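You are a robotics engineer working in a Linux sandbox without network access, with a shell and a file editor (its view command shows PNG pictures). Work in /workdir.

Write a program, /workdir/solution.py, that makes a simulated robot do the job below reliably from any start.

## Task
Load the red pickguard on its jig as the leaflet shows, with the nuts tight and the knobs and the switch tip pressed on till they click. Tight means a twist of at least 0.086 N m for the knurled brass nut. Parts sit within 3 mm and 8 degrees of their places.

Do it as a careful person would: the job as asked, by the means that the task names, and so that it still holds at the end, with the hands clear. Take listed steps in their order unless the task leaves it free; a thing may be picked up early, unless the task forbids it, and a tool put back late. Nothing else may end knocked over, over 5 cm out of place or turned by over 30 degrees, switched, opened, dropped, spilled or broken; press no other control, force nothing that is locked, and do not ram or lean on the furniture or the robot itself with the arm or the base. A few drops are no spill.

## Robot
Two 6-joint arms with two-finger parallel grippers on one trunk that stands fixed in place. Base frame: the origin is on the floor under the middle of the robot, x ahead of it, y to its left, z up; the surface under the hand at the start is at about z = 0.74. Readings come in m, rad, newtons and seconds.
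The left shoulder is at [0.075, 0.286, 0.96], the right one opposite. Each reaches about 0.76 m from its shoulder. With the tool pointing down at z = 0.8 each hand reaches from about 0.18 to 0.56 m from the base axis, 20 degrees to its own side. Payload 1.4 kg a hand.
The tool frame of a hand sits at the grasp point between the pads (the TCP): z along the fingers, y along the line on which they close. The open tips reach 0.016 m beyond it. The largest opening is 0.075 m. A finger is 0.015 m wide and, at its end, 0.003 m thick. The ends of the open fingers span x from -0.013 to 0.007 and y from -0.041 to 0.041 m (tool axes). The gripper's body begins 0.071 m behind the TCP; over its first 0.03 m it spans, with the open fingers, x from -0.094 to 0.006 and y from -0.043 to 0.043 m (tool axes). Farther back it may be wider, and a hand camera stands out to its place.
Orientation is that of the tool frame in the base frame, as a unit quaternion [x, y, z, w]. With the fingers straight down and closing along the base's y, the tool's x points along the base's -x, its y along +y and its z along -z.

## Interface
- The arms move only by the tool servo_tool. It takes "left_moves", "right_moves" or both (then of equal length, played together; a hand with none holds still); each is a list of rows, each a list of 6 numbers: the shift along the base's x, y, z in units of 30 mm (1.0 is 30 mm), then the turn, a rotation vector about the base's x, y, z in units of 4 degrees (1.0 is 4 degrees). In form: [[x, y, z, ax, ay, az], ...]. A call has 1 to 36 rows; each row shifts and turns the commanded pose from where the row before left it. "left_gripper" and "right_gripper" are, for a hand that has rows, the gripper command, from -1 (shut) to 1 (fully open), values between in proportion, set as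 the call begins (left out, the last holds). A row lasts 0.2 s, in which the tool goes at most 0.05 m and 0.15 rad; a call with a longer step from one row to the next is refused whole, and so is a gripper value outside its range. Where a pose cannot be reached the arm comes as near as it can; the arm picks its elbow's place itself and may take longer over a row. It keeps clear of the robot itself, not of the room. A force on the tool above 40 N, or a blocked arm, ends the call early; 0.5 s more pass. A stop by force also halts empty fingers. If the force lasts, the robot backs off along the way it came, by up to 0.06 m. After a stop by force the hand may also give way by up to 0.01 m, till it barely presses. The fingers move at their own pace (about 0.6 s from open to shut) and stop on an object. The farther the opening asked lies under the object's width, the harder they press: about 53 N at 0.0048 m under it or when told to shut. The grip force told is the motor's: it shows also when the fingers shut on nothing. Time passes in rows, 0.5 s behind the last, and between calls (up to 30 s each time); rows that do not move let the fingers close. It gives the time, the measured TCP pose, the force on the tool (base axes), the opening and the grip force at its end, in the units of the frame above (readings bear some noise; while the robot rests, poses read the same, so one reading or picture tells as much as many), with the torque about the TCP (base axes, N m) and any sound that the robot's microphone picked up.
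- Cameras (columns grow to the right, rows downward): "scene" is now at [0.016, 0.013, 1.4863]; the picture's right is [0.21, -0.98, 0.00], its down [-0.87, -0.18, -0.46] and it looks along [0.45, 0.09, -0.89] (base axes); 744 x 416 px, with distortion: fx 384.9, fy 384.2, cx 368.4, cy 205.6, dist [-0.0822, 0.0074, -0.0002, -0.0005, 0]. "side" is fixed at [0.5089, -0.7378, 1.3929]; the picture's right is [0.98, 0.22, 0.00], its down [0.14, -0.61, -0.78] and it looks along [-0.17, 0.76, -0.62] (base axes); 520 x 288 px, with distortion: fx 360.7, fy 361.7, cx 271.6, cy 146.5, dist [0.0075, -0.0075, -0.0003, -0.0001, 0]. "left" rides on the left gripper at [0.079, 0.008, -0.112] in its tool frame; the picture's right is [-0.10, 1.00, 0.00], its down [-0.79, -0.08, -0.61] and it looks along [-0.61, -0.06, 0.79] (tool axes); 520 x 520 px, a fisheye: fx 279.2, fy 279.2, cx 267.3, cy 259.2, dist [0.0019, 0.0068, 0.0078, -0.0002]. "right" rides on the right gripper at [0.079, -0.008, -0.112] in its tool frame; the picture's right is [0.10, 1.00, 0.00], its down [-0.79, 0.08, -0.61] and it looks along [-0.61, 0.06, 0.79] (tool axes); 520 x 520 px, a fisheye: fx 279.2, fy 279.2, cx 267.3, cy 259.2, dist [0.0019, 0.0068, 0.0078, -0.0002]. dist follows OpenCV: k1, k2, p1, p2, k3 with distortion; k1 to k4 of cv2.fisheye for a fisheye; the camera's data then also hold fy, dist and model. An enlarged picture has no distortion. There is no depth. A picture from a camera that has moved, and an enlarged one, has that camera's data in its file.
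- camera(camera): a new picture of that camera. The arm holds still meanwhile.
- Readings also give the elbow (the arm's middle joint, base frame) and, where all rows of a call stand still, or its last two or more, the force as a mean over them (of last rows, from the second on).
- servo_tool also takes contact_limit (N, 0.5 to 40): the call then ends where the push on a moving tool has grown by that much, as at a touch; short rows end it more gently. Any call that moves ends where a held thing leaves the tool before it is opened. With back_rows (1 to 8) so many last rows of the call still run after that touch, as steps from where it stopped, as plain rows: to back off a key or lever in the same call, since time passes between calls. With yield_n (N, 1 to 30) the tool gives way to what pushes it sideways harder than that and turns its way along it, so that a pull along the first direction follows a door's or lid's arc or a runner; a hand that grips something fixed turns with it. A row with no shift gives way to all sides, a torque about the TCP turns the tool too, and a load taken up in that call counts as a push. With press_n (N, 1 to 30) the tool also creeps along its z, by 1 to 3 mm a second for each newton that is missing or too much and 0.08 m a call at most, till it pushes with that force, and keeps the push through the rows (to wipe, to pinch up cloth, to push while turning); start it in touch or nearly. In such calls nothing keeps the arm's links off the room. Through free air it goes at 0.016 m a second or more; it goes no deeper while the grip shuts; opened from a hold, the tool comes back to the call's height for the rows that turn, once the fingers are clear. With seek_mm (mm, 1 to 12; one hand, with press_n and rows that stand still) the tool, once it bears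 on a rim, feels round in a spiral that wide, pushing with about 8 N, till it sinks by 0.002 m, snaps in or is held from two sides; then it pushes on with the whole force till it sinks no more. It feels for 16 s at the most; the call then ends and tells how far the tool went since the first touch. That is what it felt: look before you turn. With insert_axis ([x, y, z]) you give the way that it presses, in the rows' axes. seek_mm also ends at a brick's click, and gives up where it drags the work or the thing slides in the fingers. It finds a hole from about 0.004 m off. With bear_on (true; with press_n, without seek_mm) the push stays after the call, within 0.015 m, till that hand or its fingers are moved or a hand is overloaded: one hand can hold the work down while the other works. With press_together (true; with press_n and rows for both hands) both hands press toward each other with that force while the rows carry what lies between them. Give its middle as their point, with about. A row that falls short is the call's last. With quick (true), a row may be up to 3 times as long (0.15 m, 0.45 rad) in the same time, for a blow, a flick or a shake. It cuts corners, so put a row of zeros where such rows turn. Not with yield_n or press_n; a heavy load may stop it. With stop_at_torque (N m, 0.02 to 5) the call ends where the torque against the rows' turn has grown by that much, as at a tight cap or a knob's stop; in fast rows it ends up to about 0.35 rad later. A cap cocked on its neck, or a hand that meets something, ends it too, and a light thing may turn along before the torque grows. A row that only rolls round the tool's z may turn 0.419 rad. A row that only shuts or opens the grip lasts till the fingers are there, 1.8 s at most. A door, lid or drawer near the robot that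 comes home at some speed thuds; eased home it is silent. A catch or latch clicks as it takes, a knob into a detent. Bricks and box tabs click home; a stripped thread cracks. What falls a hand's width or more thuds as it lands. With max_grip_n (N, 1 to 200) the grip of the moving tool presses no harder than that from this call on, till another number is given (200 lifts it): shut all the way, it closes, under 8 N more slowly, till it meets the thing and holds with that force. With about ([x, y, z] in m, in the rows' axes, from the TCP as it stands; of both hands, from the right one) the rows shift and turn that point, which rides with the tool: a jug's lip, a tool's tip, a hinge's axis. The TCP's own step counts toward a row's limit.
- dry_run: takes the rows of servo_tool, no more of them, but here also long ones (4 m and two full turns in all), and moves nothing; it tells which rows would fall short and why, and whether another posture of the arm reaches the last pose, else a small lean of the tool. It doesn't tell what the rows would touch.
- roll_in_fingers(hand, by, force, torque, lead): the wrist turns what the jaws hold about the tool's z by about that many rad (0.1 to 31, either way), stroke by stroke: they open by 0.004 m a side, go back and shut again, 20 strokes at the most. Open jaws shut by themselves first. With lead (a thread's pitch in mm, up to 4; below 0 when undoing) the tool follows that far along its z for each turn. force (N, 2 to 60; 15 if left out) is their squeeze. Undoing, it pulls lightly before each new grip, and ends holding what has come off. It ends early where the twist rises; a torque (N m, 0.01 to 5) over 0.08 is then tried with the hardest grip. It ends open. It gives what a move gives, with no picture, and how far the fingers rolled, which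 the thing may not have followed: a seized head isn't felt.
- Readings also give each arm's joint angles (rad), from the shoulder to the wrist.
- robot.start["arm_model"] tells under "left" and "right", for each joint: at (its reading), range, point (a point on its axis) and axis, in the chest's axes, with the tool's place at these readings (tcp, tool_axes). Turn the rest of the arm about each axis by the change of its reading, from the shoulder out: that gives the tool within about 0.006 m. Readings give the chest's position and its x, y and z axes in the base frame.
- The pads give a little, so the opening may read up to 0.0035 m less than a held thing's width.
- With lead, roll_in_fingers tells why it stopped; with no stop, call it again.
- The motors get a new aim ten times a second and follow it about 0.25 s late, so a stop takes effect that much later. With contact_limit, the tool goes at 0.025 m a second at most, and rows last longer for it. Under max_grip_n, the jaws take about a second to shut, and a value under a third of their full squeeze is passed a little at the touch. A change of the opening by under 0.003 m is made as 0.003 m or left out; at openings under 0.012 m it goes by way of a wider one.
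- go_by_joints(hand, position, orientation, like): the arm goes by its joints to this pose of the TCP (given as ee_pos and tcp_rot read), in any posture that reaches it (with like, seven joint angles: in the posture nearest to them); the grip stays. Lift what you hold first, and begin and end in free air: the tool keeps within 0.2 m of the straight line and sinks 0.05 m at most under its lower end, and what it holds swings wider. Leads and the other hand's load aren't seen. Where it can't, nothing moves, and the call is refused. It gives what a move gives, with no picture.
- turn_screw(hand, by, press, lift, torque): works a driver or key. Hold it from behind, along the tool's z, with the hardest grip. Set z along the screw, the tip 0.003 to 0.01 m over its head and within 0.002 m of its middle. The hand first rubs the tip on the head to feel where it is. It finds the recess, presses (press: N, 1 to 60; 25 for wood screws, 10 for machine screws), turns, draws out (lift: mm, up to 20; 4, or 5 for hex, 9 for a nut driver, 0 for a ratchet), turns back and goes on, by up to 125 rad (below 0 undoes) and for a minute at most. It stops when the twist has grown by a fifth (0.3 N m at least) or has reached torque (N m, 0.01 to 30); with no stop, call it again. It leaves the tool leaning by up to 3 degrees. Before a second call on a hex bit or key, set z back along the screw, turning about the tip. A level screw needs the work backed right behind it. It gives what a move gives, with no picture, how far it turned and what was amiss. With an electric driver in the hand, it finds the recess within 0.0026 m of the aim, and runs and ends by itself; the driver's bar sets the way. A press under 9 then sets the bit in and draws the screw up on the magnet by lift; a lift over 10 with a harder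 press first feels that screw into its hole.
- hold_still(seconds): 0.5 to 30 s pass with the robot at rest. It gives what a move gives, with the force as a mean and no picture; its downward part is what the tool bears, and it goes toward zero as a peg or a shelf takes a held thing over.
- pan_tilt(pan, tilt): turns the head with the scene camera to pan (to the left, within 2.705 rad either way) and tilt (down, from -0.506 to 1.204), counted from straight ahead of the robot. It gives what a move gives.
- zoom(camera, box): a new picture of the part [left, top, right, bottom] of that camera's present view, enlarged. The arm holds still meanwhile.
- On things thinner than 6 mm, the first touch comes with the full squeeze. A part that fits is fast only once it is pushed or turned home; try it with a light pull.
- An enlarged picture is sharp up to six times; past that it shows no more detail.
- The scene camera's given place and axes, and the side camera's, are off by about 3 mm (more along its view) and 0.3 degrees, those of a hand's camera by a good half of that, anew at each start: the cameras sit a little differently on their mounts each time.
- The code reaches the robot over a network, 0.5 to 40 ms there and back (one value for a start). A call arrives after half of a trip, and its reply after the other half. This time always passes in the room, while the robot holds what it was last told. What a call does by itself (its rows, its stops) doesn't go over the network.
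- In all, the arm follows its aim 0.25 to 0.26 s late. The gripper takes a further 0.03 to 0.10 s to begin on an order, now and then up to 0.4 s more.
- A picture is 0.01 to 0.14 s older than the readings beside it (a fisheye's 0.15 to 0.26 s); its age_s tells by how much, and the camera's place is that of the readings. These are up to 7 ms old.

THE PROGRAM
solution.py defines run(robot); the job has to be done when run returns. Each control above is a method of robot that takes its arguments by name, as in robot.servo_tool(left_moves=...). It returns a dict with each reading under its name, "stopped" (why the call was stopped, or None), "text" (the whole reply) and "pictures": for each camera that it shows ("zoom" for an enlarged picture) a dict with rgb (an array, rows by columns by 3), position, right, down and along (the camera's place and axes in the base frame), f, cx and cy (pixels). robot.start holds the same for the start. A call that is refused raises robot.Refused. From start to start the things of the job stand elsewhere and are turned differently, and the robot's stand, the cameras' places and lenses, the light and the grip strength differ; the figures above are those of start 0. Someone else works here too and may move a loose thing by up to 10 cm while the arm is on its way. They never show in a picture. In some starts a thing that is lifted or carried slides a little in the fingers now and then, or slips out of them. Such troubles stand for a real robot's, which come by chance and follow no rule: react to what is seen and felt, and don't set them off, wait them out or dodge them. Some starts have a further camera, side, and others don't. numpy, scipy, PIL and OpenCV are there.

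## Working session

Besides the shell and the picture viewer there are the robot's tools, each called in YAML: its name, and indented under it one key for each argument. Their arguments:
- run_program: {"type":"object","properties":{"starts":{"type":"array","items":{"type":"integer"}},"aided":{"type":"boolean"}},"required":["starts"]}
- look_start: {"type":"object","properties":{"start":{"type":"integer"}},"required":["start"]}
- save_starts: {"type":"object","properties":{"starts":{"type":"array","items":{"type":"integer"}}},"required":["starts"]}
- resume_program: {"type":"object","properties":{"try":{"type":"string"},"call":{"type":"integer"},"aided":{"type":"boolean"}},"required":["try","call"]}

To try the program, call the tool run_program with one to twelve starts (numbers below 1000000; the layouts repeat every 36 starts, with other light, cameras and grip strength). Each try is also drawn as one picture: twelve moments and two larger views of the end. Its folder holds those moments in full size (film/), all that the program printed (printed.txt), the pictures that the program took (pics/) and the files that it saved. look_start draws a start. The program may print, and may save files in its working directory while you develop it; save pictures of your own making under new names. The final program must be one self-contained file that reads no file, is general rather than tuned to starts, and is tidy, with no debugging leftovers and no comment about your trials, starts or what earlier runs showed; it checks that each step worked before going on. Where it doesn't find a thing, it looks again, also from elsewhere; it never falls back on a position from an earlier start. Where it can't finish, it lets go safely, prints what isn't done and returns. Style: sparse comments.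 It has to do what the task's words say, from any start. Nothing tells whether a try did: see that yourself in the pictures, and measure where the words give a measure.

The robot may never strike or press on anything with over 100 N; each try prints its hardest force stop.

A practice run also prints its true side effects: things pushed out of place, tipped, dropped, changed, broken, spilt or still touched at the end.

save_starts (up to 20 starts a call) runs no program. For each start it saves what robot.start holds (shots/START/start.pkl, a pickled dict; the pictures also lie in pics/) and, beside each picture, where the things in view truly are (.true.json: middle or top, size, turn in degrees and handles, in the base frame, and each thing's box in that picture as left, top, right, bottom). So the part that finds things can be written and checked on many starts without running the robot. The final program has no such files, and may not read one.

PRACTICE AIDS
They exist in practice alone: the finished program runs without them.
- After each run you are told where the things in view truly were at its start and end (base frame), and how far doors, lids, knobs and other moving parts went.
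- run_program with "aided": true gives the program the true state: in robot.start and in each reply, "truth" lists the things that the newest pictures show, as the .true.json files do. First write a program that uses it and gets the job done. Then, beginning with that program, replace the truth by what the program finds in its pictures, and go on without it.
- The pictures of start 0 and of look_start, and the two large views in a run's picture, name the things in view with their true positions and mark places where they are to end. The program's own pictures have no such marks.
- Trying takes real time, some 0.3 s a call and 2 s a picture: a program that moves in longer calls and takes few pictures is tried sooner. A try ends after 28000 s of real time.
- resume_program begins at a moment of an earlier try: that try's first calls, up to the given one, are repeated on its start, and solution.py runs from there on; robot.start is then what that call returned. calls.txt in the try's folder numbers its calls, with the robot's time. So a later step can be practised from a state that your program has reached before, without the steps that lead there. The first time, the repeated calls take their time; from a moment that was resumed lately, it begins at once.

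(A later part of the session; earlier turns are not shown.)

```bash
cd /workdir/dev && cat p5_find.py p5_g_detect.py p6_arm.py
```

```text
def visible_edges(view, thing, T, others):
    """The thing's edge samples at pose T that neither the other things nor the hand hide."""
    eye = view.T[:3, 3]
    edges = thing.shape.edges[thing.shape.shown(apply(inv(T), eye))]
    edges = edges[view.inside(view.project(apply(T, edges[:, :3])), -30)]
    pts = apply(T, edges[:, :3])
    hidden = np.zeros(len(pts), bool)
    for other in others:
        if other is not thing:
            back = inv(other.pose)
            hidden |= other.shape.hides(apply(back, eye), apply(back, pts), -0.0003 if other.kind is JIG else -0.00005)
    if view.tool is not None:
        back = inv(view.tool)
        hidden |= hand_hides(apply(back, eye), apply(back, pts), view.width)
    return edges[~hidden]


def carried(edges, T):
    return np.c_[apply(T, edges[:, :3]), edges[:, 3:6] @ T[:3, :3].T, edges[:, 6]]


def best_shift(view, poses, edges, reach, cell=3):
    """The best match of one of these poses, slid along its level by up to reach; with its score."""
    best = (-1.0, None)
    for T in poses:
        samples = edges(view, T)
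        if len(samples) < 8:
            continue
        middle = apply(T, samples[:, :3].mean(0))
        span = int(reach * view.f[0] / norm(middle - view.T[:3, 3]) / cell) + 1
        scores = cv2.GaussianBlur(shift_scores(view, T, samples[::1 + len(samples) // 250], cell, span), (0, 0), 0.7)
        row, column = np.unravel_index(scores.argmax(), scores.shape)
        if scores[row, column] > best[0]:
            there = view.on_plane(view.project(middle) + cell * np.array([column - span, row - span]), middle[2])
            best = (float(scores[row, column]), shifted(T, there - middle))
    return best


def turned(T, angle, about):
    return pose(about, rot_z(angle)) @ pose(-np.asarray(about)) @ T


def world_prior(T, shift, turn):
    """Stiffness in a pose's own axes for errors of these sizes along and about the base's."""
    R = np.kron(np.eye(2), T[:3, :3])
    return R.T @ np.diag(1 / np.r_[shift, turn] ** 2) @ R


def fit_thing(view, thing, others, sigma, reaches, start=None):
    start = thing.pose if start is None else start
    return fit_pose([view], lambda view, T: visible_edges(view, thing, T, others), start, start, sigma, reaches)


def silhouette(view, shape, T, corner=(0, 0), size=None):
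    mask = np.zeros(size or (view.h, view.w), np.uint8)
    for solid in shape.solids:
        uv = np.clip(view.project(apply(T, solid.corners)) - corner, -2e4, 2e4)
        cv2.fillConvexPoly(mask, cv2.convexHull(np.round(uv * 8).astype(np.int32)), 1, shift=3)
    return mask


def widened(mask, cells):
    return cv2.dilate(mask, cv2.getStructuringElement(cv2.MORPH_ELLIPSE, (2 * cells + 1,) * 2))


def running_median(image, reach, axis):
    pad = [(reach * (k == axis),) * 2 for k in range(3)]
    window = np.sort(np.lib.stride_tricks.sliding_window_view(np.pad(image, pad, constant_values=np.nan), 2 * reach + 1, axis))
    return np.nan_to_num(np.take_along_axis(window, np.isfinite(window).sum(-1, keepdims=True) // 2, -1)[..., 0], nan=9.0)


def standing_out(flat, bare):
    """From 0 to 1, how unlike the bench a pixel is, whose colour runs in stripes along or across it."""
    image = tones(flat, 0.7)
    bench, gaps = np.where(bare[..., None] > 0, image, np.nan), []
    for axis, sparse in enumerate((bench[::6], bench[:, ::6])):
        usual = cv2.resize(running_median(sparse, 15, axis), (flat.w, flat.h), interpolation=cv2.INTER_NEAREST)
        gaps.append(np.linalg.norm((image - usual) * np.float32([1, 1.5, 2]), axis=-1))
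    return np.clip((np.minimum(*gaps) - 0.08) / 0.2, 0, 1) * bare


def window(image, centre, half):
    return cv2.getRectSubPix(image, (2 * half + 1,) * 2, tuple(map(float, centre)))


def match_kind(flat, odd, kind, level, uv, span):
    """The best pose for this kind near a pixel of the level picture, by its edges and by the patch that it covers."""
    best, point = (1.1, None), flat.on_plane(uv, level + kind.shape.centre[2])
    half = int(1.5 * kind.shape.radius / flat.cell) + 6
    patch, tries = window(odd, uv, half + span), []
    for yaw in np.arange(0, kind.period or 0.01, min(0.003 / kind.shape.radius, 0.3)):
        T = flat_pose(*(point - rot_z(yaw) @ kind.shape.centre)[:2], level, yaw)
        inside = silhouette(flat, kind.shape, T, uv - half, (2 * half + 1,) * 2)
        round_it = widened(inside, 5) - widened(inside, 1)
        template = (inside / max(inside.sum(), 1) - round_it / max(round_it.sum(), 1)).astype(np.float32)
        tries.append((T, cv2.matchTemplate(patch, template, cv2.TM_CCORR)))
    enough = max(0.1, max(scores.max() for _, scores in tries) - 0.25)
    for T, scores in tries:
        if scores.max() > enough:
            samples = kind.shape.edges[kind.shape.shown(apply(inv(T), flat.T[:3, 3]))]
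            scores += 2 * cv2.GaussianBlur(shift_scores(flat, T, samples[::1 + len(samples) // 120], 1, span), (0, 0), 0.6)
            row, column = np.unravel_index(scores.argmax(), scores.shape)
            if scores[row, column] > best[0]:
                there = flat.on_plane(uv + [column - span, row - span], point[2])
                best = (float(scores[row, column]), shifted(T, there - point))
    return best


def wood_tone(view, jig):
    uv = view.project(apply(jig.pose, np.mgrid[-0.14:0.14:0.005, -0.1:0.1:0.005, 0:1].reshape(3, -1).T))
    return np.median(view.sample(uv[view.inside(uv)], tones(view, 0.7)), 0)


def colour_misfit(view, thing, wood):
    inner = cv2.erode(silhouette(view, thing.shape, thing.pose), np.ones((3, 3), np.uint8)) > 0
    if not inner.any():
        return np.inf
    return float((((tones(view, 0.7)[inner].mean(0) - wood - thing.kind.colour) / [0.2, 0.12, 0.07]) ** 2).sum())


def in_view(flat, view, things, level, support):
    """The pixels of a level picture that show the bench, or the top of a support, with nothing known in front."""
    hidden = silhouette(flat, SLAB, np.eye(4))
    for thing in things:
        if support is None or (thing is not support and apply(thing.pose, thing.shape.corners)[:, 2].max() > level):
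            hidden |= silhouette(flat, thing.shape, thing.pose)
    if view.tool is not None:
        pts = flat.on_plane(np.stack(np.meshgrid(np.arange(0, flat.w, 4), np.arange(0, flat.h, 4)), -1), level)
        back = inv(view.tool)
        hand = hand_hides(apply(back, view.T[:3, 3]), apply(back, pts.reshape(-1, 3)), view.width).reshape(pts.shape[:2])
        hidden |= widened(cv2.resize(hand.astype(np.uint8), (flat.w, flat.h)), 4)
    bare = (1 - widened(hidden, 2)) * flat.covered
    return bare if support is None else bare * silhouette(flat, support.shape, support.pose)


def find_parts(views, low, high, wanted, things, wood, support=None):
    """Looks in pictures from one place for the parts whose names are wanted, on the bench or on top of a support."""
    level = TABLE if support is None else support.pose[2, 3] + TOPS[support.name]
    flat = level_view(views, level, np.subtract(low, 0.03), np.add(high, 0.03), 0.001)
    odd = standing_out(flat, in_view(flat, views[0], things, level, support)).astype(np.float32)
    found, rated = [], {}

    def rate(kind, x, y, w, h, area):
        uv = np.array([x + w // 2, y + h // 2])
        point = flat.on_plane(uv, level)
        if area < 0.5 * (kind.shape.radius / flat.cell) ** 2 or (point[:2] < low).any() or (point[:2] > high).any():
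            return 0.0, None
        score, T = match_kind(flat, odd, kind, level, uv, int(np.clip(max(w, h) / 2 - 500 * kind.shape.radius, 8, 60)))
        if T is None:
            return 0.0, None
        thing = Thing(kind, T)
        view = max(views, key=lambda view: np.minimum(view.project(point), [view.w, view.h] - view.project(point)).min())
        fit = fit_thing(view, thing, things, world_prior(T, [0.002, 0.002, 0.0001], [0.001, 0.001, 0.08]), (4, 3, 2.5))
        thing.pose = fit.pose
        return score + 2 * fit.support - 0.25 * max(0.0, colour_misfit(flat, thing, wood) - 2), thing

    for kind in PARTS * 2:
        name = (kind.upright or kind).name
        while wanted.count(name) > sum(thing.name == name for thing in found):
            solid = cv2.morphologyEx((odd > 0.5).astype(np.uint8), cv2.MORPH_OPEN, np.ones((3, 3), np.uint8))
            patches = [tuple(patch) for patch in cv2.connectedComponentsWithStats(widened(solid, 2))[2][1:]]
            for patch in patches:
                if (kind.name, patch) not in rated:
                    rated[kind.name, patch] = rate(kind, *patch)
            merit, thing = max((rated[kind.name, patch] for patch in patches), key=lambda pair: pair[0], default=(0.0, None))
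            if merit < 2.3:
                break
            thing.merit = merit
            found.append(thing)
            odd *= 1 - widened(silhouette(flat, thing.shape, thing.pose), 3)
    return found


FULL_OPENING = 0.075
STIFFNESS = np.array([80.0, 80.0, 80.0, 10.0, 10.0, 10.0])
SLACK = np.array([2.3, 0.7, 0.3, 0.3, 1.0, 0.5]) * 1e-3
MOST_LEAD = np.array([4, 6, 6, 30, 30, 15]) * 1e-3
# Calibration: joint offsets, the root's displacement, the camera's displacement, sag for each N m.
MODEL_MEAN = np.r_[np.zeros(18), 0, 0.7, 0.7, 5, 20, 0] * 1e-3
MODEL_SIGMA = np.r_[30, 30, 30, 60, 60, 60, 10, 10, 10, 12, 12, 12, 2, 2, 2, 3.5, 3.5, 3.5, 0.1, 0.5, 0.7, 4, 15, 0.1] * 1e-3


class Failed(Exception):
    pass


def eased(q0, q1, side, step=0.035, turn=0.11):
    """Joint values along a straight way in joint space, slow at both ends."""
    probes = [fk(side, q0 + (q1 - q0) * s) for s in np.linspace(0, 1, 7)]
    gaps = np.array([difference(a, b) for a, b in zip(probes, probes[1:])])
    n = 6 * max(np.linalg.norm(gaps[:, :3], axis=1).max() / step, np.linalg.norm(gaps[:, 3:], axis=1).max() / turn)
    speeds = np.ones(int(np.ceil(n)) + 2)
    speeds[[0, -1]], speeds[-2] = 0.3, 0.7
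    return [q0 + (q1 - q0) * s for s in np.cumsum(speeds) / speeds.sum()]


class Arm:
    """One arm: its readings, where they put the hand in the workplace, and moves that allow for friction."""

    def __init__(self, robot, side):
        self.robot, self.side = robot, side
        self.model, self.drift = MODEL_MEAN.copy(), np.eye(4)
        self.play, self.bias, self.drag = np.zeros(6), np.zeros(6), np.zeros(6)
        self.q, self.heard, self.stop, self.wood = None, "", None, None
        self.read(robot.start)
        self.aim, self.lost = fk(side, self.q), True
        self.opening, self.calm, self.lead = FULL_OPENING, True, np.zeros(6)

    def read(self, reply):
        j = np.array(reply[self.side + "_joint angles"])[[0, 1, 3, 4, 5, 6]] - [0, 0, 0, 0, PI / 2, 0]
        q = j * ([-1, 1, 1, 1, 1, 1] if self.side == "left" else [1, 1, 1, 1, -1, -1])
        T, J = fk(self.side, q), jacobian(self.side, q)
        turn = Rotation.from_quat(reply[self.side + "_tcp_rot"]).as_matrix() @ T[:3, :3].T
        miss = np.r_[reply[self.side + "_ee_pos"] - T[:3, 3], rotvec(turn)]
        spread = np.diag([0.01, 0.01, 0.01, 1.5, 1.5, 1.5])
        self.note(q + J.T @ np.linalg.solve(J @ J.T + spread, miss))
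        self.width, self.twist = reply[self.side + "_width"], reply[self.side + "_moment"][2]
        self.heard += reply.get("heard") or ""
        self.reply = reply
        return reply

    def note(self, q):
        if self.q is not None:
            self.play = np.clip(self.play + q - self.q, -SLACK, SLACK)
        self.q = q

    def true_pose(self, q, play, model):
        bent = q - play + model[:6] + model[18:] * gravity_torque(self.side, q)
        return self.root(model) @ fk(self.side, bent)

    def root(self, model):
        return self.drift @ pose(ARM_ROOT[self.side]) @ nudge(model[6:12]) @ pose(-ARM_ROOT[self.side])

    def tool(self, q=None):
        return self.true_pose(self.q if q is None else q, self.play, self.model)

    def rough_joints(self, T):
        return ik(self.side, inv(self.root(self.model)) @ T) - self.model[:6] - self.model[18:] * [0, 9, 5, 0.5, 0, 0]

    def joints(self, T):
        q = ik(self.side, inv(self.root(self.model)) @ T) - self.model[:6]
        if not np.isfinite(q).all():
            raise Failed("a pose is out of reach")
        q = q - self.model[18:] * gravity_torque(self.side, q)
        return q + np.clip(self.play + q - self.q, -SLACK, SLACK)

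    def friction(self, q):
        load = np.abs(gravity_torque(self.side, q))
        return np.array([3.0, 1.3 * load[1], 8.0, 3.5 + 5 * load[3], 5.0, 5.0]) * 1e-3 + self.drag

    def resync(self):
        """Makes the commanded pose known again, and takes off any push."""
        self.aim, self.lost = fk(self.side, self.q + self.bias), False
        self.read(self.robot.go_by_joints(hand=self.side, position=self.aim[:3, 3].tolist(),
                                          orientation=Rotation.from_matrix(self.aim[:3, :3]).as_quat().tolist()))

    def rows(self, aims):
        rows = []
        for q in aims:
            T = fk(self.side, np.clip(q, JOINT_LOW + 0.002, JOINT_HIGH - 0.002))
            row = np.r_[(T[:3, 3] - self.aim[:3, 3]) / 0.03, rotvec(T[:3, :3] @ self.aim[:3, :3].T) / np.radians(4)]
            parts = int(max(norm(row[:3]) / 1.6, norm(row[3:]) / 2.1)) + 1
            rows += [(row.round(9) / parts).tolist()] * parts
            self.aim = T
        return rows

    def send(self, aims, still=0, **options):
        """Plays joint aims; tells whether all of them ran."""
        if self.lost:
            self.resync()
        rows, self.calm = self.rows(aims) + [[0.0] * 6] * still, still > 1 or not aims
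        for i in range(0, len(rows), 36):
            reply = self.read(self.robot.servo_tool(**{self.side + "_moves": rows[i:i + 36]}, **options))
            self.stop = reply["stopped"]
            if self.stop or any("out of reach" in key for key in reply):
                self.lost = True
                return False
        return True

    def follow(self, path, push=None, still=0, **options):
        """Goes through these joint values, each joint led by its friction; push adds a force row by row."""
        if self.lost:
            self.resync()
        aims, before, start = [], self.q, self.q
        for i, q in enumerate(path):
            way = np.clip((q - before) / 0.0006, -1, 1) * (np.abs(path[-1] - start) + 4 * np.abs(q - before) > 0.002)
            aims.append(q + way * self.friction(q) + self.bias + (0 if push is None else push[i]))
            before = q
        for q in path[:-1]:
            self.note(q)
        done = self.send(aims, still, **options)
        if done and push is None:
            self.learn(aims[-1], way, 0.08)
        return done

    def learn(self, aim, way, rate):
        miss = np.clip(aim - self.q - way * self.friction(self.q) - self.bias, -0.008, 0.008) * (np.abs(way) == 1)
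        self.bias = np.clip(self.bias + rate * miss, -0.02, 0.02)
        self.drag = np.clip(self.drag + rate * miss * way, -0.002, 0.008)

    def step(self, change, growth=0.0015):
        """One small move of some joints; the others rest in the middle of their friction."""
        way, before = np.sign(change), self.q
        self.lead = np.where(self.lead * way > 0, self.lead, 0)
        self.send([self.q + change + way * 0.85 * self.friction(self.q) + self.bias + self.lead])
        stuck = (self.q - before) * way < 0.3 * np.abs(change)
        self.lead = np.clip(self.lead + growth * way * stuck, -MOST_LEAD, MOST_LEAD) * np.where(stuck, 1, 0.5)

    def line(self, T, step=0.012):
        A = self.tool()
        shift, turn = T[:3, 3] - A[:3, 3], rotvec(T[:3, :3] @ A[:3, :3].T)
        speeds = np.ones(int(max(norm(shift) / step, norm(turn) / 0.08)) + 2)
        speeds[-1] = 0.4
        return [self.joints(pose(A[:3, 3] + s * shift, rot(s * turn) @ A[:3, :3])) for s in np.cumsum(speeds) / speeds.sum()]

    def move(self, T, step=0.012, **options):
        if not self.follow(self.line(T, step), **options) or norm((self.tool() - T)[:3, 3]) > 0.012:
            raise Failed("the %s arm was stopped" % self.side)

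    def settle(self, goal, hold=np.eye(4), within=0.001, reach=0.02, rise=0.0, tries=6):
        """Small steps of shoulder and wrist till a frame held by the hand is at goal; gives what is left.

        reach weighs the heading. With rise, it stops that high, where the shoulder alone would carry it on to goal."""
        for attempt in range(tries + 1):
            P, J = self.tool() @ hold, jacobian(self.side, self.q, hold[:3, 3])
            miss = np.r_[goal[:3, 3] - P[:3, 3], rotvec(goal[:3, :3] @ P[:3, :3].T)[2] * (reach > 0)]
            slope = J[:2, 1] / J[2, 1] * (rise > 0)
            miss[:3] -= np.r_[slope * miss[2], -rise]
            error = max(norm(miss[:2]), abs(miss[3]) * reach)
            level = abs(miss[2]) < max(0.4 * rise, within)
            if (level and error < within) or attempt == tries:
                return error
            J = np.vstack([J[:2] - np.outer(slope, J[2]), J[2], J[5]])
            joints, aims = ([3, 4, 5], [0, 1, 3]) if level else ([1, 3, 4, 5], [0, 1, 2, 3])
            change = np.zeros(6)
            change[joints] = np.linalg.solve(J[np.ix_(aims, joints)], miss[aims])
            self.step(change * (np.abs(change) * [0, 0.5, 0, 0.25, 0.18, reach] > 0.5 * within))

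    def feel(self, goal, hold, reach, sink, tries=12):
        """Lowers a held frame lightly onto goal's level and slides it toward goal; tells whether it sank in."""
        for _ in range(tries):
            P, J = self.tool() @ hold, jacobian(self.side, self.q, hold[:3, 3])
            miss = np.r_[goal[:3, 3] - P[:3, 3], rotvec(goal[:3, :3] @ P[:3, :3].T)[2] * (reach > 0)]
            if miss[2] > sink:
                return True
            miss[:2] -= J[:2, 1] / J[2, 1] * min(miss[2], 0)
            change = np.zeros(6)
            change[3:] = np.linalg.solve(J[[0, 1, 5], 3:], miss[[0, 1, 3]])
            change *= np.abs(change) * [0, 0, 0, 0.25, 0.18, reach] > 0.00015
            change[1] = (miss[2] - sink - 0.001) / J[2, 1]
            self.step(change, 0.003)
        return goal[2, 3] - (self.tool() @ hold)[2, 3] > sink

    def yielding(self, force, point, torque=(0, 0, 0)):
        """How far the joints' aims must lie beyond the joints for a point of the tool to push with this force."""
        return jacobian(self.side, self.q, point).T @ np.r_[force, torque] / STIFFNESS

    def swing(self, T, axis, angle, force=0.0, step=0.14):
        """Turns the tool from pose T about a vertical axis while it bears down; tells whether it got there."""
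        speeds = np.ones(int(abs(angle) / step) + 1 + (abs(angle) > 0.5))
        speeds[[0, -1]] = 0.6
        path = [self.joints(turned(T, a, axis)) for a in angle * np.cumsum(speeds) / speeds.sum()]
        push = [jacobian(self.side, q, apply(inv(T), axis))[2] * -force / STIFFNESS for q in path]
        return self.follow(path, push if force else None)

    def steady_twist(self):
        twists = [self.twist]
        for _ in range(3):
            self.send([], still=1)
            twists.append(self.twist)
        return np.mean(twists)

    def grip_options(self, opening):
        self.opening = float(np.clip(opening, 0, FULL_OPENING))
        return {self.side + "_gripper": 2 * self.opening / FULL_OPENING - 1}

    def grip(self, opening, **options):
        self.send([], still=1, **self.grip_options(opening), **options)

    def picture(self, point, radius):
        """An enlarged picture of a ball round a point, with the camera's true pose."""
        if not self.calm:
            self.send([], still=1)
        lens = self.lens()
        local = apply(inv(lens.T), point)
        half = float(np.clip(lens.f[0] * np.arctan2(radius, norm(local)), 42, 200))
        u, v = np.clip(lens.pixels(local), half, lens.w - half)
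        reply = self.robot.zoom(camera=self.side, box=[u - half, v - half, u + half, v + half])
        if self.side + "_ee_pos" in reply:
            self.read(reply)
        view = View(reply["pictures"]["zoom"])
        view.arm, view.mount, view.width = self, inv(fk(self.side, self.q)) @ view.T, self.width
        view.q, view.play = self.q, self.play
        self.place_view(view)
        return view

    def mount_error(self, model):
        return pose(CAMERA_PLACE) @ nudge(model[12:18]) @ pose(-CAMERA_PLACE)

    def place_view(self, view):
        view.tool = self.true_pose(view.q, view.play, self.model)
        view.T = view.tool @ self.mount_error(self.model) @ view.mount

    def lens(self, tool=None):
        view = View(self.robot.start["pictures"][self.side])
        first = pose(self.robot.start[self.side + "_ee_pos"],
                     Rotation.from_quat(self.robot.start[self.side + "_tcp_rot"]).as_matrix())
        view.T = (self.tool() if tool is None else tool) @ self.mount_error(self.model) @ inv(first) @ view.T
        return view

    def calibrate(self, sightings):
        """Fits the model to pictures: each gives a known pose as seen from the camera, and how sure that is."""
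        def misses(model):
            out = [(model - MODEL_MEAN) / MODEL_SIGMA]
            for view, seen, anchor, weight in sightings:
                camera = self.true_pose(view.q, view.play, model) @ self.mount_error(model) @ view.mount
                out.append(weight @ difference(camera @ seen, anchor))
            return np.concatenate(out)

        self.model = least_squares(misses, self.model, x_scale=MODEL_SIGMA, loss="soft_l1", f_scale=2.0, max_nfev=8).x
        return float(np.sqrt(np.mean(misses(self.model) ** 2)))


CAMERA_PLACE = np.array([0.079, 0.0, -0.112])
```

```bash
cd /workdir/dev && cat p7_plan.py p8_job.py
```

```text
CELL = 0.001
MAP_LOW, MAP_SIZE = np.array([0.0, -0.75]), (1000, 1600)
SLAB_LOW, SLAB_HIGH = np.array([-0.3, -0.435, 0.798]), np.array([0.163, 0.435, 0.863])
HAND_FAR = np.linalg.norm(HAND[:, [0, 2]] - [2, 16], axis=1) * MM
LEANS = np.radians([-30, -22, -12, 0, 12, 22, 32, 42, 50])
HOVER = 0.028


def map_cells(xy):
    return np.round((np.asarray(xy)[..., :2] - MAP_LOW) / CELL).astype(np.int32)


class Relief:
    """The heights of all that stands on the table, and copies of them that are widened by some mm."""

    def __init__(self, ground, things):
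        self.heights = ground.copy()
        for thing in things:
            for solid in thing.shape.solids:
                corners = apply(thing.pose, solid.corners)
                cells = map_cells(corners)
                low = np.clip(cells.min(0), 0, MAP_SIZE)
                patch = self.heights[low[0]:cells[:, 0].max() + 1, low[1]:cells[:, 1].max() + 1]
                if patch.size:
                    mask = cv2.fillConvexPoly(np.zeros(patch.shape, np.uint8), cv2.convexHull((cells - low)[:, ::-1].astype(np.int32)), 1)
                    patch[mask > 0] = np.maximum(patch[mask > 0], corners[:, 2].max())
        self.widened = {}

    def height(self, pts, spread):
        if spread not in self.widened:
            self.widened[spread] = cv2.dilate(self.heights, cv2.getStructuringElement(cv2.MORPH_ELLIPSE, (2 * spread + 1,) * 2))
        cells = np.clip(map_cells(pts), 0, np.array(MAP_SIZE) - 1)
        return self.widened[spread][cells[..., 0], cells[..., 1]]

    def room(self, tools, opening, spread=2):
        """How far each of these hands could sink before it comes too near to anything."""
        pts = hand_in(tools, opening)
        near = HAND_FAR < 0.045
        gaps = [pts[:, part, 2] - self.height(pts[:, part], s) - 0.05 * np.maximum(HAND_FAR[part] - 0.012, 0)
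                for part, s in ((near, spread), (~near, spread + 6))]
        return np.minimum(gaps[0].min(1), gaps[1].min(1))


def hand_in(tools, opening):
    pts = np.einsum("nij,pj->npi", tools[:, :3, :3], HAND[:, :3] * MM) + tools[:, None, :3, 3]
    return pts + (np.reshape(opening, (-1, 1)) * HAND[:, 3])[..., None] * tools[:, None, :3, 1]


def slab_gap(arm, tools, opening):
    """Distance from the robot's own platform, by the worse of the true pose and the read one."""
    def gaps_of(poses, openings):
        pts = hand_in(poses, openings)
        outside = np.maximum(SLAB_LOW - pts, pts - SLAB_HIGH)
        return (np.linalg.norm(np.maximum(outside, 0), axis=-1) + np.minimum(outside.max(-1), 0)).min(1)

    opening, gaps = np.broadcast_to(opening, len(tools)), np.full(len(tools), 0.1)
    near = np.flatnonzero(tools[:, 0, 3] < 0.38)
    gaps[near] = gaps_of(tools[near], opening[near])
    near = np.flatnonzero((gaps > 0) & (gaps < 0.035))
    if len(near):
        read = np.array([fk(arm.side, q) for q in np.nan_to_num(arm.rough_joints(tools[near]))])
        gaps[near] = np.minimum(gaps[near], gaps_of(read, opening[near]))
    return gaps


HOME = np.array([0, 0.2, 1.55, 1.2, 0, 0])
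PARKED = {"left": np.array([1.9, 0.2, 1.55, 1.39, 0, 0]), "right": np.array([-1.9, 0.2, 1.55, 1.39, 0, 0])}


def finger_pose(point, direction, lean):
    """The tool's pose with its lowest corner at point's height and the fingertips' middle over point."""
    R = rot_y(-lean) @ DOWN
    side = np.c_[FINGER_SIDE[:, 0], np.zeros(len(FINGER_SIDE)), FINGER_SIDE[:, 1]] @ R.T
    rim = np.vstack([np.linspace(side[i - 1], side[i], 60) for i in range(3)])
    tip = rim[rim[:, 2] < rim[:, 2].min() + 3.5]
    turn = rot_z(direction - PI / 2)
    return pose(point - turn @ [(tip[:, 0].min() + tip[:, 0].max()) / 2, 0, tip[:, 2].min()] * MM, turn @ R)


Grasps = namedtuple("Grasps", "poses widths leans costs")


def upright_grasps(kind):
    """Tool poses in the axes of an upright part."""
    rows = []
    for grip in kind.grips:
        for direction in np.radians(grip.directions):
            for place in grip.places:
                for lean in LEANS:
                    T = finger_pose(np.r_[place, grip.tips] * MM, direction, lean)
                    rows.append((T, grip.width * MM, lean, grip.cost + 0.01 * norm(np.subtract(place, grip.places[0])) + 0.6 * (lean - 0.1) ** 2))
    return Grasps(*map(np.array, zip(*rows)))


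def gape(width):
    return np.minimum(width + 0.014, FULL_OPENING)


def ease(arm, tools, widths, relief, rise=HOVER):
    """The cost of bringing the hand down to each of these poses; infinite where it can't be done."""
    shape = tools.shape[:-2]
    tools, opening = tools.reshape(-1, 4, 4), np.broadcast_to(gape(widths), shape).ravel()
    above = pose((0, 0, rise)) @ tools
    margin = np.minimum(joint_margin(arm.rough_joints(tools)), joint_margin(arm.rough_joints(above)))
    cost = np.full(len(tools), np.inf)
    for chunk in np.array_split(np.flatnonzero(margin > 0.035), 1 + len(tools) // 4000):
        chunk = chunk[relief.room(tools[chunk], opening[chunk]) > -0.0005]
        gap = np.minimum(slab_gap(arm, tools[chunk], opening[chunk]), slab_gap(arm, above[chunk], opening[chunk]))
        tight = relief.room(tools[chunk], opening[chunk], 6) < -0.0005
        cost[chunk] = (np.where(gap > 0.005, 0, np.inf) + 40 * np.maximum(0.02 - gap, 0) + 0.6 * tight
                       + 5 * np.maximum(0.2 - margin[chunk], 0))
    return cost.reshape(shape)


Leg = namedtuple("Leg", "arm grasp width goal final")


def plan_legs(arms, grasps, start, goals, spots, relief, last=None, depth=3):
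    """The cheapest first carry on the way from start to one of the goals, by way of spots on the table.

    last(arm) gives an extra cost for each goal and grasp of the final carry."""
    def costs(poses):
        return np.array([ease(arm, poses[:, None] @ grasps.poses, grasps.widths, relief) for arm in arms])

    at_start, at_goal = costs(start[None])[:, 0], costs(goals)
    if last:
        at_goal = at_goal + np.array([last(arm) for arm in arms])
    finish = at_goal.min(1) + grasps.costs
    direct = at_start + finish
    a, g = np.unravel_index(direct.argmin(), direct.shape)
    best = (direct[a, g], Leg(arms[a], grasps.poses[g], grasps.widths[g], goals[at_goal[a, :, g].argmin()], True))
    if best[0] > 1.0 and len(spots):
        at_spot = costs(spots) + 0.5 * grasps.costs
        remaining = (at_spot + finish[:, None]).min((0, 2))
        for _ in range(depth - 2):
            onward = (at_spot + remaining[:, None]).min(1)
            remaining = np.minimum(remaining, 1.2 + (at_spot + onward[:, None]).min((0, 2)))
        total = 1.2 + at_start[:, None] + at_spot + remaining[:, None]
        a, s, g = np.unravel_index(total.argmin(), total.shape)
        if total[a, s, g] < best[0]:
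            best = (total[a, s, g], Leg(arms[a], grasps.poses[g], grasps.widths[g], spots[s], False))
    return best[1] if np.isfinite(best[0]) else None


def longest_stroke(arms, axis, width, relief, near):
    """The arm, first pose and angle of the longest clockwise turn of the fingertips about a point."""
    angles, options = np.arange(0, -4 * PI, -0.07), []
    for lean in np.radians([0, 12, 22, 32, 42]):
        first = finger_pose(axis, 0.0, lean)
        tools = np.array([turned(first, a, axis) for a in angles])
        for arm in arms:
            free = np.isfinite(ease(arm, tools, width, relief, 0.006)) & (joint_margin(arm.rough_joints(tools)) > 0.07)
            for start, end in np.flatnonzero(np.diff(np.r_[0, free, 0])).reshape(-1, 2):
                angle = angles[start] - angles[end - 1]
                options.append((angle - 1.5 * lean + 0.4 * (arm is near), arm, tools[start], angle))
    if not options or max(option[3] for option in options) < 0.8:
        raise Failed("no hand can turn the nut")
    return max(options, key=lambda option: option[0])[1:]


def route(arm, goal, relief, opening, load=None):
    """Joint values from where the arm is to goal, over whatever stands between; load is points in the tool's axes."""
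    def lifted(q, rise):
        T = arm.tool(q)
        inward = unit(np.r_[ARM_ROOT[arm.side][:2] - T[:2, 3], 0])
        for pull in (0.0, 0.3, -0.5, 0.8):
            raised_q = arm.rough_joints(shifted(T, rise * (inward * pull + [0, 0, 1]))) - arm.rough_joints(T) + q
            if joint_margin(raised_q) > 0.02 and slab_gap(arm, arm.tool(raised_q)[None], opening)[0] > 0.005:
                return raised_q
        return q

    def spare(a, b):
        tools = np.array([arm.tool(a + (b - a) * s) for s in np.linspace(0, 1, int(np.abs(b - a).max() / 0.025) + 2)])
        room = relief.room(tools, opening, 8).min()
        if load is not None:
            pts = np.einsum("nij,pj->npi", tools[:, :3, :3], load) + tools[:, None, :3, 3]
            room = min(room, (pts[..., 2] - relief.height(pts, 8)).min())
        return min(room, 2 * slab_gap(arm, tools, opening).min())

    ways = [[lifted(arm.q, rise), lifted(goal, rise)] for rise in (0, 0.012, 0.025, 0.045, 0.07, 0.1, 0.14)]
    for a, b in ways[2::2]:
        middle = np.r_[(a[0] + b[0]) / 2, HOME[1:4] + [0.15, 0, -0.2], (a[4:] + b[4:]) / 2]
        ways += [[a, middle, b], [a, np.r_[a[0], middle[1:4], a[4:]], np.r_[b[0], middle[1:4], b[4:]], b]]
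    best = (-np.inf, None)
    for way in ways:
        room = min(spare(a, b) for a, b in zip(way, way[1:]))
        if room > best[0] + 0.001:
            best = (room, way)
        if room > 0.012:
            break
    if best[0] < 0:
        raise Failed("there is no clear way for the %s arm" % arm.side)
    stops = [arm.q] + best[1] + [goal]
    return [q for a, b in zip(stops, stops[1:]) if np.abs(b - a).max() > 1e-4 for q in eased(a, b, arm.side)] or [goal]


# The bench's corners from the jig's middle. Beside it stand other people's things, behind it the wall.
BENCH_LOW, BENCH_HIGH = np.array([-0.225, -0.425]), np.array([0.35, 0.4])
NEIGHBOURS, WALL = 0.07, 0.365

# Each step: kind, where on the jig, and in mm the height of its base when home and where it first touches.
Step = namedtuple("Step", "kind spot seat entry")
STEPS = ([Step(COIL, spot, -8.0, 0.0) for spot in COIL_SPOTS] + [Step(COVER, spot, -5.0, 10.3) for spot in COIL_SPOTS]
         + [Step(POT, spot, -8.0, 0.0) for spot in POT_SPOTS] + [Step(SWITCH, SWITCH_SPOT, -24.0, 0.0)]
         + [Step(GUARD, (0, 0, 0), 5.0, 28.0)] + [Step(NUT, spot, 13.0, 28.0) for spot in POT_SPOTS]
         + [Step(KNOB, spot, 13.7, 28.0) for spot in POT_SPOTS] + [Step(TIP, SWITCH_SPOT, 13.5, 21.7)])
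GUARD_TOP = 0.0073
TIGHT = 0.16


def above(T, height):
    return shifted(T, [0, 0, height])


class Bench:
    """What is known of the things on the bench, and the ways of looking at them."""

    def __init__(self, robot):
        self.robot = robot
        self.arms = [Arm(robot, side) for side in SIDES]
        self.active, self.load, self.hold = None, None, None
        self.loose, self.mounted, self.fixtures = [], [], {}

    def things(self):
        return self.mounted + self.loose + list(self.fixtures.values())

    def relief(self, *without):
        return Relief(self.ground, [thing for thing in self.things() if thing not in without and thing is not self.load])

    def missing(self):
        names = [step.kind.name for step in STEPS[len(self.mounted) - 1:]]
        for thing in self.loose:
            names.remove(thing.name)
        return names

    def park(self):
        arm = self.active
        if arm:
            arm.drift = np.eye(4)
            if not arm.follow(route(arm, PARKED[arm.side], self.relief(), arm.opening)):
                raise Failed("the %s arm was stopped on its way" % arm.side)
            self.active = None

    def travel(self, arm, T, opening=None):
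        if self.active is not arm:
            self.park()
            self.active = arm
        load = apply(self.hold, self.load.shape.corners) if self.load else None
        widest = arm.width if self.load else max(arm.opening, opening or 0)
        path = route(arm, arm.joints(T), self.relief(), widest, load)
        if not arm.follow(path, still=3, **({} if opening is None else arm.grip_options(opening))):
            raise Failed("the %s arm was stopped on its way" % arm.side)

    def scene_view(self, middle=None, zoom=4.0):
        if middle is None:
            view = self.wide = View(self.robot.camera(camera="scene")["pictures"]["scene"])
        else:
            size = np.array([self.wide.w, self.wide.h])
            middle = np.clip(middle, size / zoom / 2, size - size / zoom / 2)
            frame = np.r_[middle - size / zoom / 2, middle + size / zoom / 2]
            view = View(self.robot.zoom(camera="scene", box=frame.tolist())["pictures"]["zoom"])
        view.T = self.scene_error @ view.T
        return view

    def find_jig(self):
        self.jig, self.scene_error = Thing(JIG, flat_pose(0.45, 0.1, JIG_TOP, 0)), np.eye(4)
        for pan in (0.15, -0.3, 0.6):
            self.robot.pan_tilt(pan=pan, tilt=1.05)
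            flat = level_view([self.scene_view()], JIG_TOP, (0.1, -0.5), (0.85, 0.7), 0.0015)
            start = best_shift(flat, [turned(self.jig.pose, a, self.jig.centre()) for a in np.arange(-5, 6) * 0.03],
                               lambda *_: JIG.shape.edges, 0.35, 2)[1]
            views = [self.scene_view(self.wide.project(apply(start, [dx, 0, 0])), 4.4) for dx in (-0.08, 0.08)]
            fit = fit_pose(views, lambda *_: JIG.shape.edges, start, start, [0.01] * 3 + [0.008, 0.008, 0.03], (16, 12, 8, 5, 3, 2.5))
            if fit.support > 0.4:
                break
        else:
            raise Failed("the jig is not in view")
        self.wood = wood_tone(self.wide, Thing(JIG, fit.pose))
        self.jig.pose = flat_pose(*fit.pose[:2, 3], JIG_TOP, yaw_of(fit.pose))
        self.scene_error = self.jig.pose @ inv(fit.pose)
        self.mounted = [self.jig]
        self.low, self.high = self.jig.pose[:2, 3] + BENCH_LOW, self.jig.pose[:2, 3] + BENCH_HIGH
        self.ground = np.full(MAP_SIZE, TABLE + NEIGHBOURS, np.float32)
        self.ground[:, map_cells(self.low)[1]:map_cells(self.high)[1]] = TABLE
        self.ground[map_cells(self.jig.pose[:2, 3] + WALL)[0]:] = TABLE + 1.0

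    def bench_views(self):
        """Enlarged pictures from the head that together show the whole bench."""
        wide = self.scene_view()
        grid = np.mgrid[self.low[0]:self.high[0] + 0.04:0.02, self.low[1] - 0.03:self.high[1] + 0.04:0.02].reshape(2, -1).T
        uv = wide.project(raised(grid[grid[:, 0] > SLAB_HIGH[0] + 0.02], TABLE))
        tile, views = np.array([wide.w, wide.h]) / 4 - 14, []
        for row in np.arange(uv[:, 1].min(), uv[:, 1].max(), tile[1]):
            band = uv[(uv[:, 1] > row - 8) & (uv[:, 1] < row + tile[1] + 8), 0]
            views += [self.scene_view(np.array([column, row]) + tile / 2) for column in np.arange(band.min(), band.max(), tile[0])]
        return views

    def find_large(self, flat, kind, place, turns, reach):
        thing = Thing(kind, self.jig.pose @ pose(place))
        tries = [turned(thing.pose, a, thing.pose[:3, 3]) for a in turns]
        thing.pose = best_shift(flat, tries, lambda view, T: visible_edges(view, thing, T, self.things()), reach, 2)[1]
        fit = fit_thing(flat, thing, self.things(), world_prior(thing.pose, [0.005, 0.005, 0.0005], [0.002, 0.002, 0.05]), (6, 4, 2.5, 2.5))
        thing.pose = fit.pose
        return thing, fit.support

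    def survey(self):
        """Finds all that is not on the jig anew, with the head's camera."""
        self.park()
        views, self.loose = self.bench_views(), []
        flat = level_view(views, TABLE, self.low - 0.03, self.high + 0.05, 0.001)
        for name in ("leaflet", "bar"):
            self.fixtures.pop(name, None)
        if GUARD.name in self.missing():
            guard, support = self.find_large(flat, GUARD, (0, 0.15, -0.0085), np.arange(-20, 21) * 0.03, 0.3)
            if support > 0.4:
                self.loose.append(guard)
                self.fixtures["stand"] = Thing(STAND, guard.pose)
        self.fixtures["leaflet"] = self.find_large(flat, LEAFLET, (0.18, 0, -0.03), np.arange(-8, 9) * 0.02, 0.16)[0]
        bar, support = self.find_large(flat, BAR, (-0.12, -0.24, -0.03), np.arange(0, PI, 0.04), 0.15)
        if support > 0.3:
            self.fixtures["bar"] = bar
        self.search(views, self.low, self.high, self.wood)

    def search(self, views, low, high, wood):
        for support in [None] + [thing for thing in self.things() if thing.name in TOPS]:
            corners = np.array([low, high]) if support is None else apply(support.pose, support.shape.corners)[:, :2]
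            start, end = np.maximum(low, corners.min(0)), np.minimum(high, corners.max(0))
            if self.missing() and (end - start > 0.01).all():
                self.loose += find_parts(views, start, end, self.missing(), self.things(), wood, support)

    def viewpoints(self, arm, points, line):
        """For each point a random tool pose whose camera sees it along line, and which of these poses are safe."""
        rng, relief, n = np.random.default_rng(1), self.relief(), len(points)
        turns = Rotation.from_euler("ZYZ", rng.uniform([-PI, 0, -PI], [PI, 0.9, PI], (n, 3))).as_matrix() @ DOWN
        tools = np.tile(np.eye(4), (n, 1, 1))
        tools[:, :3, :3] = turns
        tools[:, :3, 3] = points - np.einsum("nij,nj->ni", turns, CAMERA_PLACE + np.outer(rng.uniform(0.2, 0.3, n), line))
        q = arm.rough_joints(tools)
        keep = np.flatnonzero((joint_margin(q) > 0.12) & (q[:, 2] > 0.9) & (turns[:, 2] @ line < -0.55))
        return tools, keep[(relief.room(tools[keep], FULL_OPENING, 25) > 0.04) & (slab_gap(arm, tools[keep], FULL_OPENING) > 0.03)]

    def look_round(self):
        """Looks for missing parts with the hands' cameras, first where the head can't see."""
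        relief, eye, line = self.relief(), self.wide.T[:3, 3], np.array([-0.26, 0, 0.97])
        patch = np.mgrid[-0.05:0.06:0.02, -0.06:0.07:0.02, 0:1].reshape(3, -1).T
        places = []
        for x in np.linspace(self.low[0] + 0.055, self.high[0] - 0.06, 4):
            for y in np.linspace(self.low[1] + 0.07, self.high[1] - 0.07, 6):
                pts = patch + [x, y, TABLE]
                hidden = SLAB.hides(eye, pts)
                for thing in self.fixtures.values():
                    hidden |= thing.shape.hides(apply(inv(thing.pose), eye), apply(inv(thing.pose), pts))
                if np.mean(relief.height(pts, 1) < TABLE + 0.05) > 0.3:
                    places.append((np.mean(hidden & (relief.height(pts, 1) < TABLE + 0.002)) < 0.15, x, y))
        for _, x, y in sorted(places):
            if not self.missing():
                return
            point = np.array([x, y, TABLE])
            arm = min(self.arms, key=lambda arm: norm(ARM_ROOT[arm.side] - point))
            tools, keep = self.viewpoints(arm, np.tile(point, (3000, 1)), line)
            if len(keep):
                steep = np.linalg.norm(tools[keep, :3, :3] @ line - [-0.1, 0, -1], axis=1)
                self.travel(arm, tools[keep[(steep + 0.05 * np.abs(arm.rough_joints(tools[keep])[:, 5])).argmin()]], FULL_OPENING)
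                self.search([arm.picture(point, 0.125)], np.maximum(self.low, point[:2] - 0.1),
                            np.minimum(self.high, point[:2] + 0.1), arm.wood)

    def fit_mounted(self, view, point, shift, turn, reach=0.0, reaches=(18, 12, 8, 5, 3, 2.5)):
        """Fits the jig with what is on it to a picture; the pose that it gives is that of point."""
        frame = start = pose(point)
        samples = np.vstack([carried(visible_edges(view, thing, thing.pose, self.things()), inv(frame) @ thing.pose)
                             for thing in self.mounted])
        if reach:
            tries = [above(turned(frame, a, point), h) for a in np.arange(-2, 3) * turn / 2 for h in (-0.7 * reach, 0, 0.7 * reach)]
            start = best_shift(view, tries, lambda *_: samples, 2.2 * reach, 4)[1]
        return fit_pose([view], lambda *_: samples, frame if start is None else start, frame, [shift] * 3 + [turn] * 3, reaches)

    def calibrate(self, arm):
        """Looks at the jig from many sides to learn where this arm's hand truly is."""
        points = self.jig.pose[:3, 3] + np.random.default_rng(2).uniform([-0.1, -0.07, 0], [0.06, 0.07, 0], (3000, 3))
        tools, keep = self.viewpoints(arm, points, np.array([-0.48, 0, 0.88]))
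        q = arm.rough_joints(tools)
        chosen = [keep[np.abs(q[keep, 4:]).sum(1).argmin()]]
        while len(chosen) < 9:
            gaps = np.linalg.norm((q[keep, None] - q[chosen]) * [3, 1.5, 1, 1, 1, 0.7], axis=-1).min(1)
            chosen.append(keep[gaps.argmax()])
        sightings, woods, here = [], [], q[chosen[0]]
        while chosen:
            i = chosen.pop(int(np.abs(q[chosen] - here).max(1).argmin()))
            here = q[i]
            try:
                self.travel(arm, tools[i], FULL_OPENING)
            except Failed:
                continue
            view = arm.picture(points[i], 0.12)
            sure = len(sightings) >= 3
            fit = self.fit_mounted(view, points[i], 0.03, 0.03 if sure else 0.11, 0.006 if sure else 0.018)
            if fit.support > 0.45 and fit.count > 80:
                spread = np.linalg.inv(fit.info + np.eye(6)) + np.diag([0.0003] * 3 + [0.0015] * 3) ** 2
                sightings.append((view, inv(view.T) @ fit.pose, pose(points[i]), np.linalg.inv(np.linalg.cholesky(spread))))
                woods.append(wood_tone(view, self.jig))
                misfit = arm.calibrate(sightings)
        if len(sightings) < 5 or misfit > 2.5:
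            raise Failed("the %s hand's camera can't make out the jig" % arm.side)
        arm.wood = np.median(woods, 0)

    def see_loose(self, arm, thing, reach=0.014):
        """Looks at a thing from above and corrects its pose."""
        view, others = arm.picture(thing.centre(), thing.shape.radius + reach + 0.006), self.things()
        if thing.kind.period > PI and thing.kind is not GUARD:
            groups = np.arange(-1, 23).reshape(-1, 3) * PI / 12
        else:
            groups = [(-0.06, 0, 0.06) if thing.kind.period else (0,)]
        starts = [best_shift(view, [turned(thing.pose, a, thing.centre()) for a in group],
                             lambda view, T: visible_edges(view, thing, T, others), reach) for group in groups]
        fits = [fit_thing(view, thing, others, world_prior(T, [0.005, 0.005, 0.001], [0.006, 0.006, 0.1]), (10, 7, 5, 3, 2.5), T)
                for _, T in sorted(starts, key=lambda pair: -pair[0])[:3] if T is not None]
        fit = max(fits, key=lambda fit: fit.support, default=None)
        if fit is None or fit.support < 0.33:
            raise Failed("the %s is not where it was" % thing.name)
        thing.pose = fit.pose

    def see_held(self, view, wide=False):
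        """Corrects where the part lies in the fingers."""
        thing, frame = self.load, view.tool @ pose((0, 0, 0.01))
        inner = inv(frame) @ view.tool @ self.hold

        def edges(view, T):
            return carried(visible_edges(view, thing, T @ inner, self.things()), inner)

        fit = fit_pose([view], edges, frame, frame, [0.0007] * 3 + [0.02] * 3, (18, 13, 9, 6, 4, 2.5) if wide else (8, 5, 3, 2.5))
        thing.pose = fit.pose @ inner
        self.hold = inv(view.tool) @ thing.pose
        return fit

    def refit(self, view, thing):
        """Corrects the place and heading of a part that stands on the jig, within the play that it has there."""
        sigma = world_prior(thing.pose, [0.0005, 0.0005, 0.00005], [0.0005, 0.0005, 0.02])
        fit = fit_thing(view, thing, self.things(), sigma, (6, 4, 3, 2.5))
        if fit.support > 0.4 and fit.count > 50 and norm(fit.pose[:2, 3] - thing.seat[:2, 3]) < 0.0015:
            thing.pose = fit.pose

    def sight(self, arm, point, radius, target=None, wide=False):
        """One picture that ties the hand to the jig, and the held part to the hand."""
        view = arm.picture(point, radius)
        if self.load:
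            self.load.pose = view.tool @ self.hold
        fit = self.fit_mounted(view, point, 0.002, 0.004)
        if fit.support < 0.3:
            fit = self.fit_mounted(view, point, 0.004, 0.004, 0.004)
        if fit.support < 0.3:
            raise Failed("the jig can't be made out")
        arm.drift = pose(point) @ inv(fit.pose) @ arm.drift
        arm.place_view(view)
        if self.load:
            self.see_held(view, wide)
        if target:
            self.refit(view, target)
        return view
```

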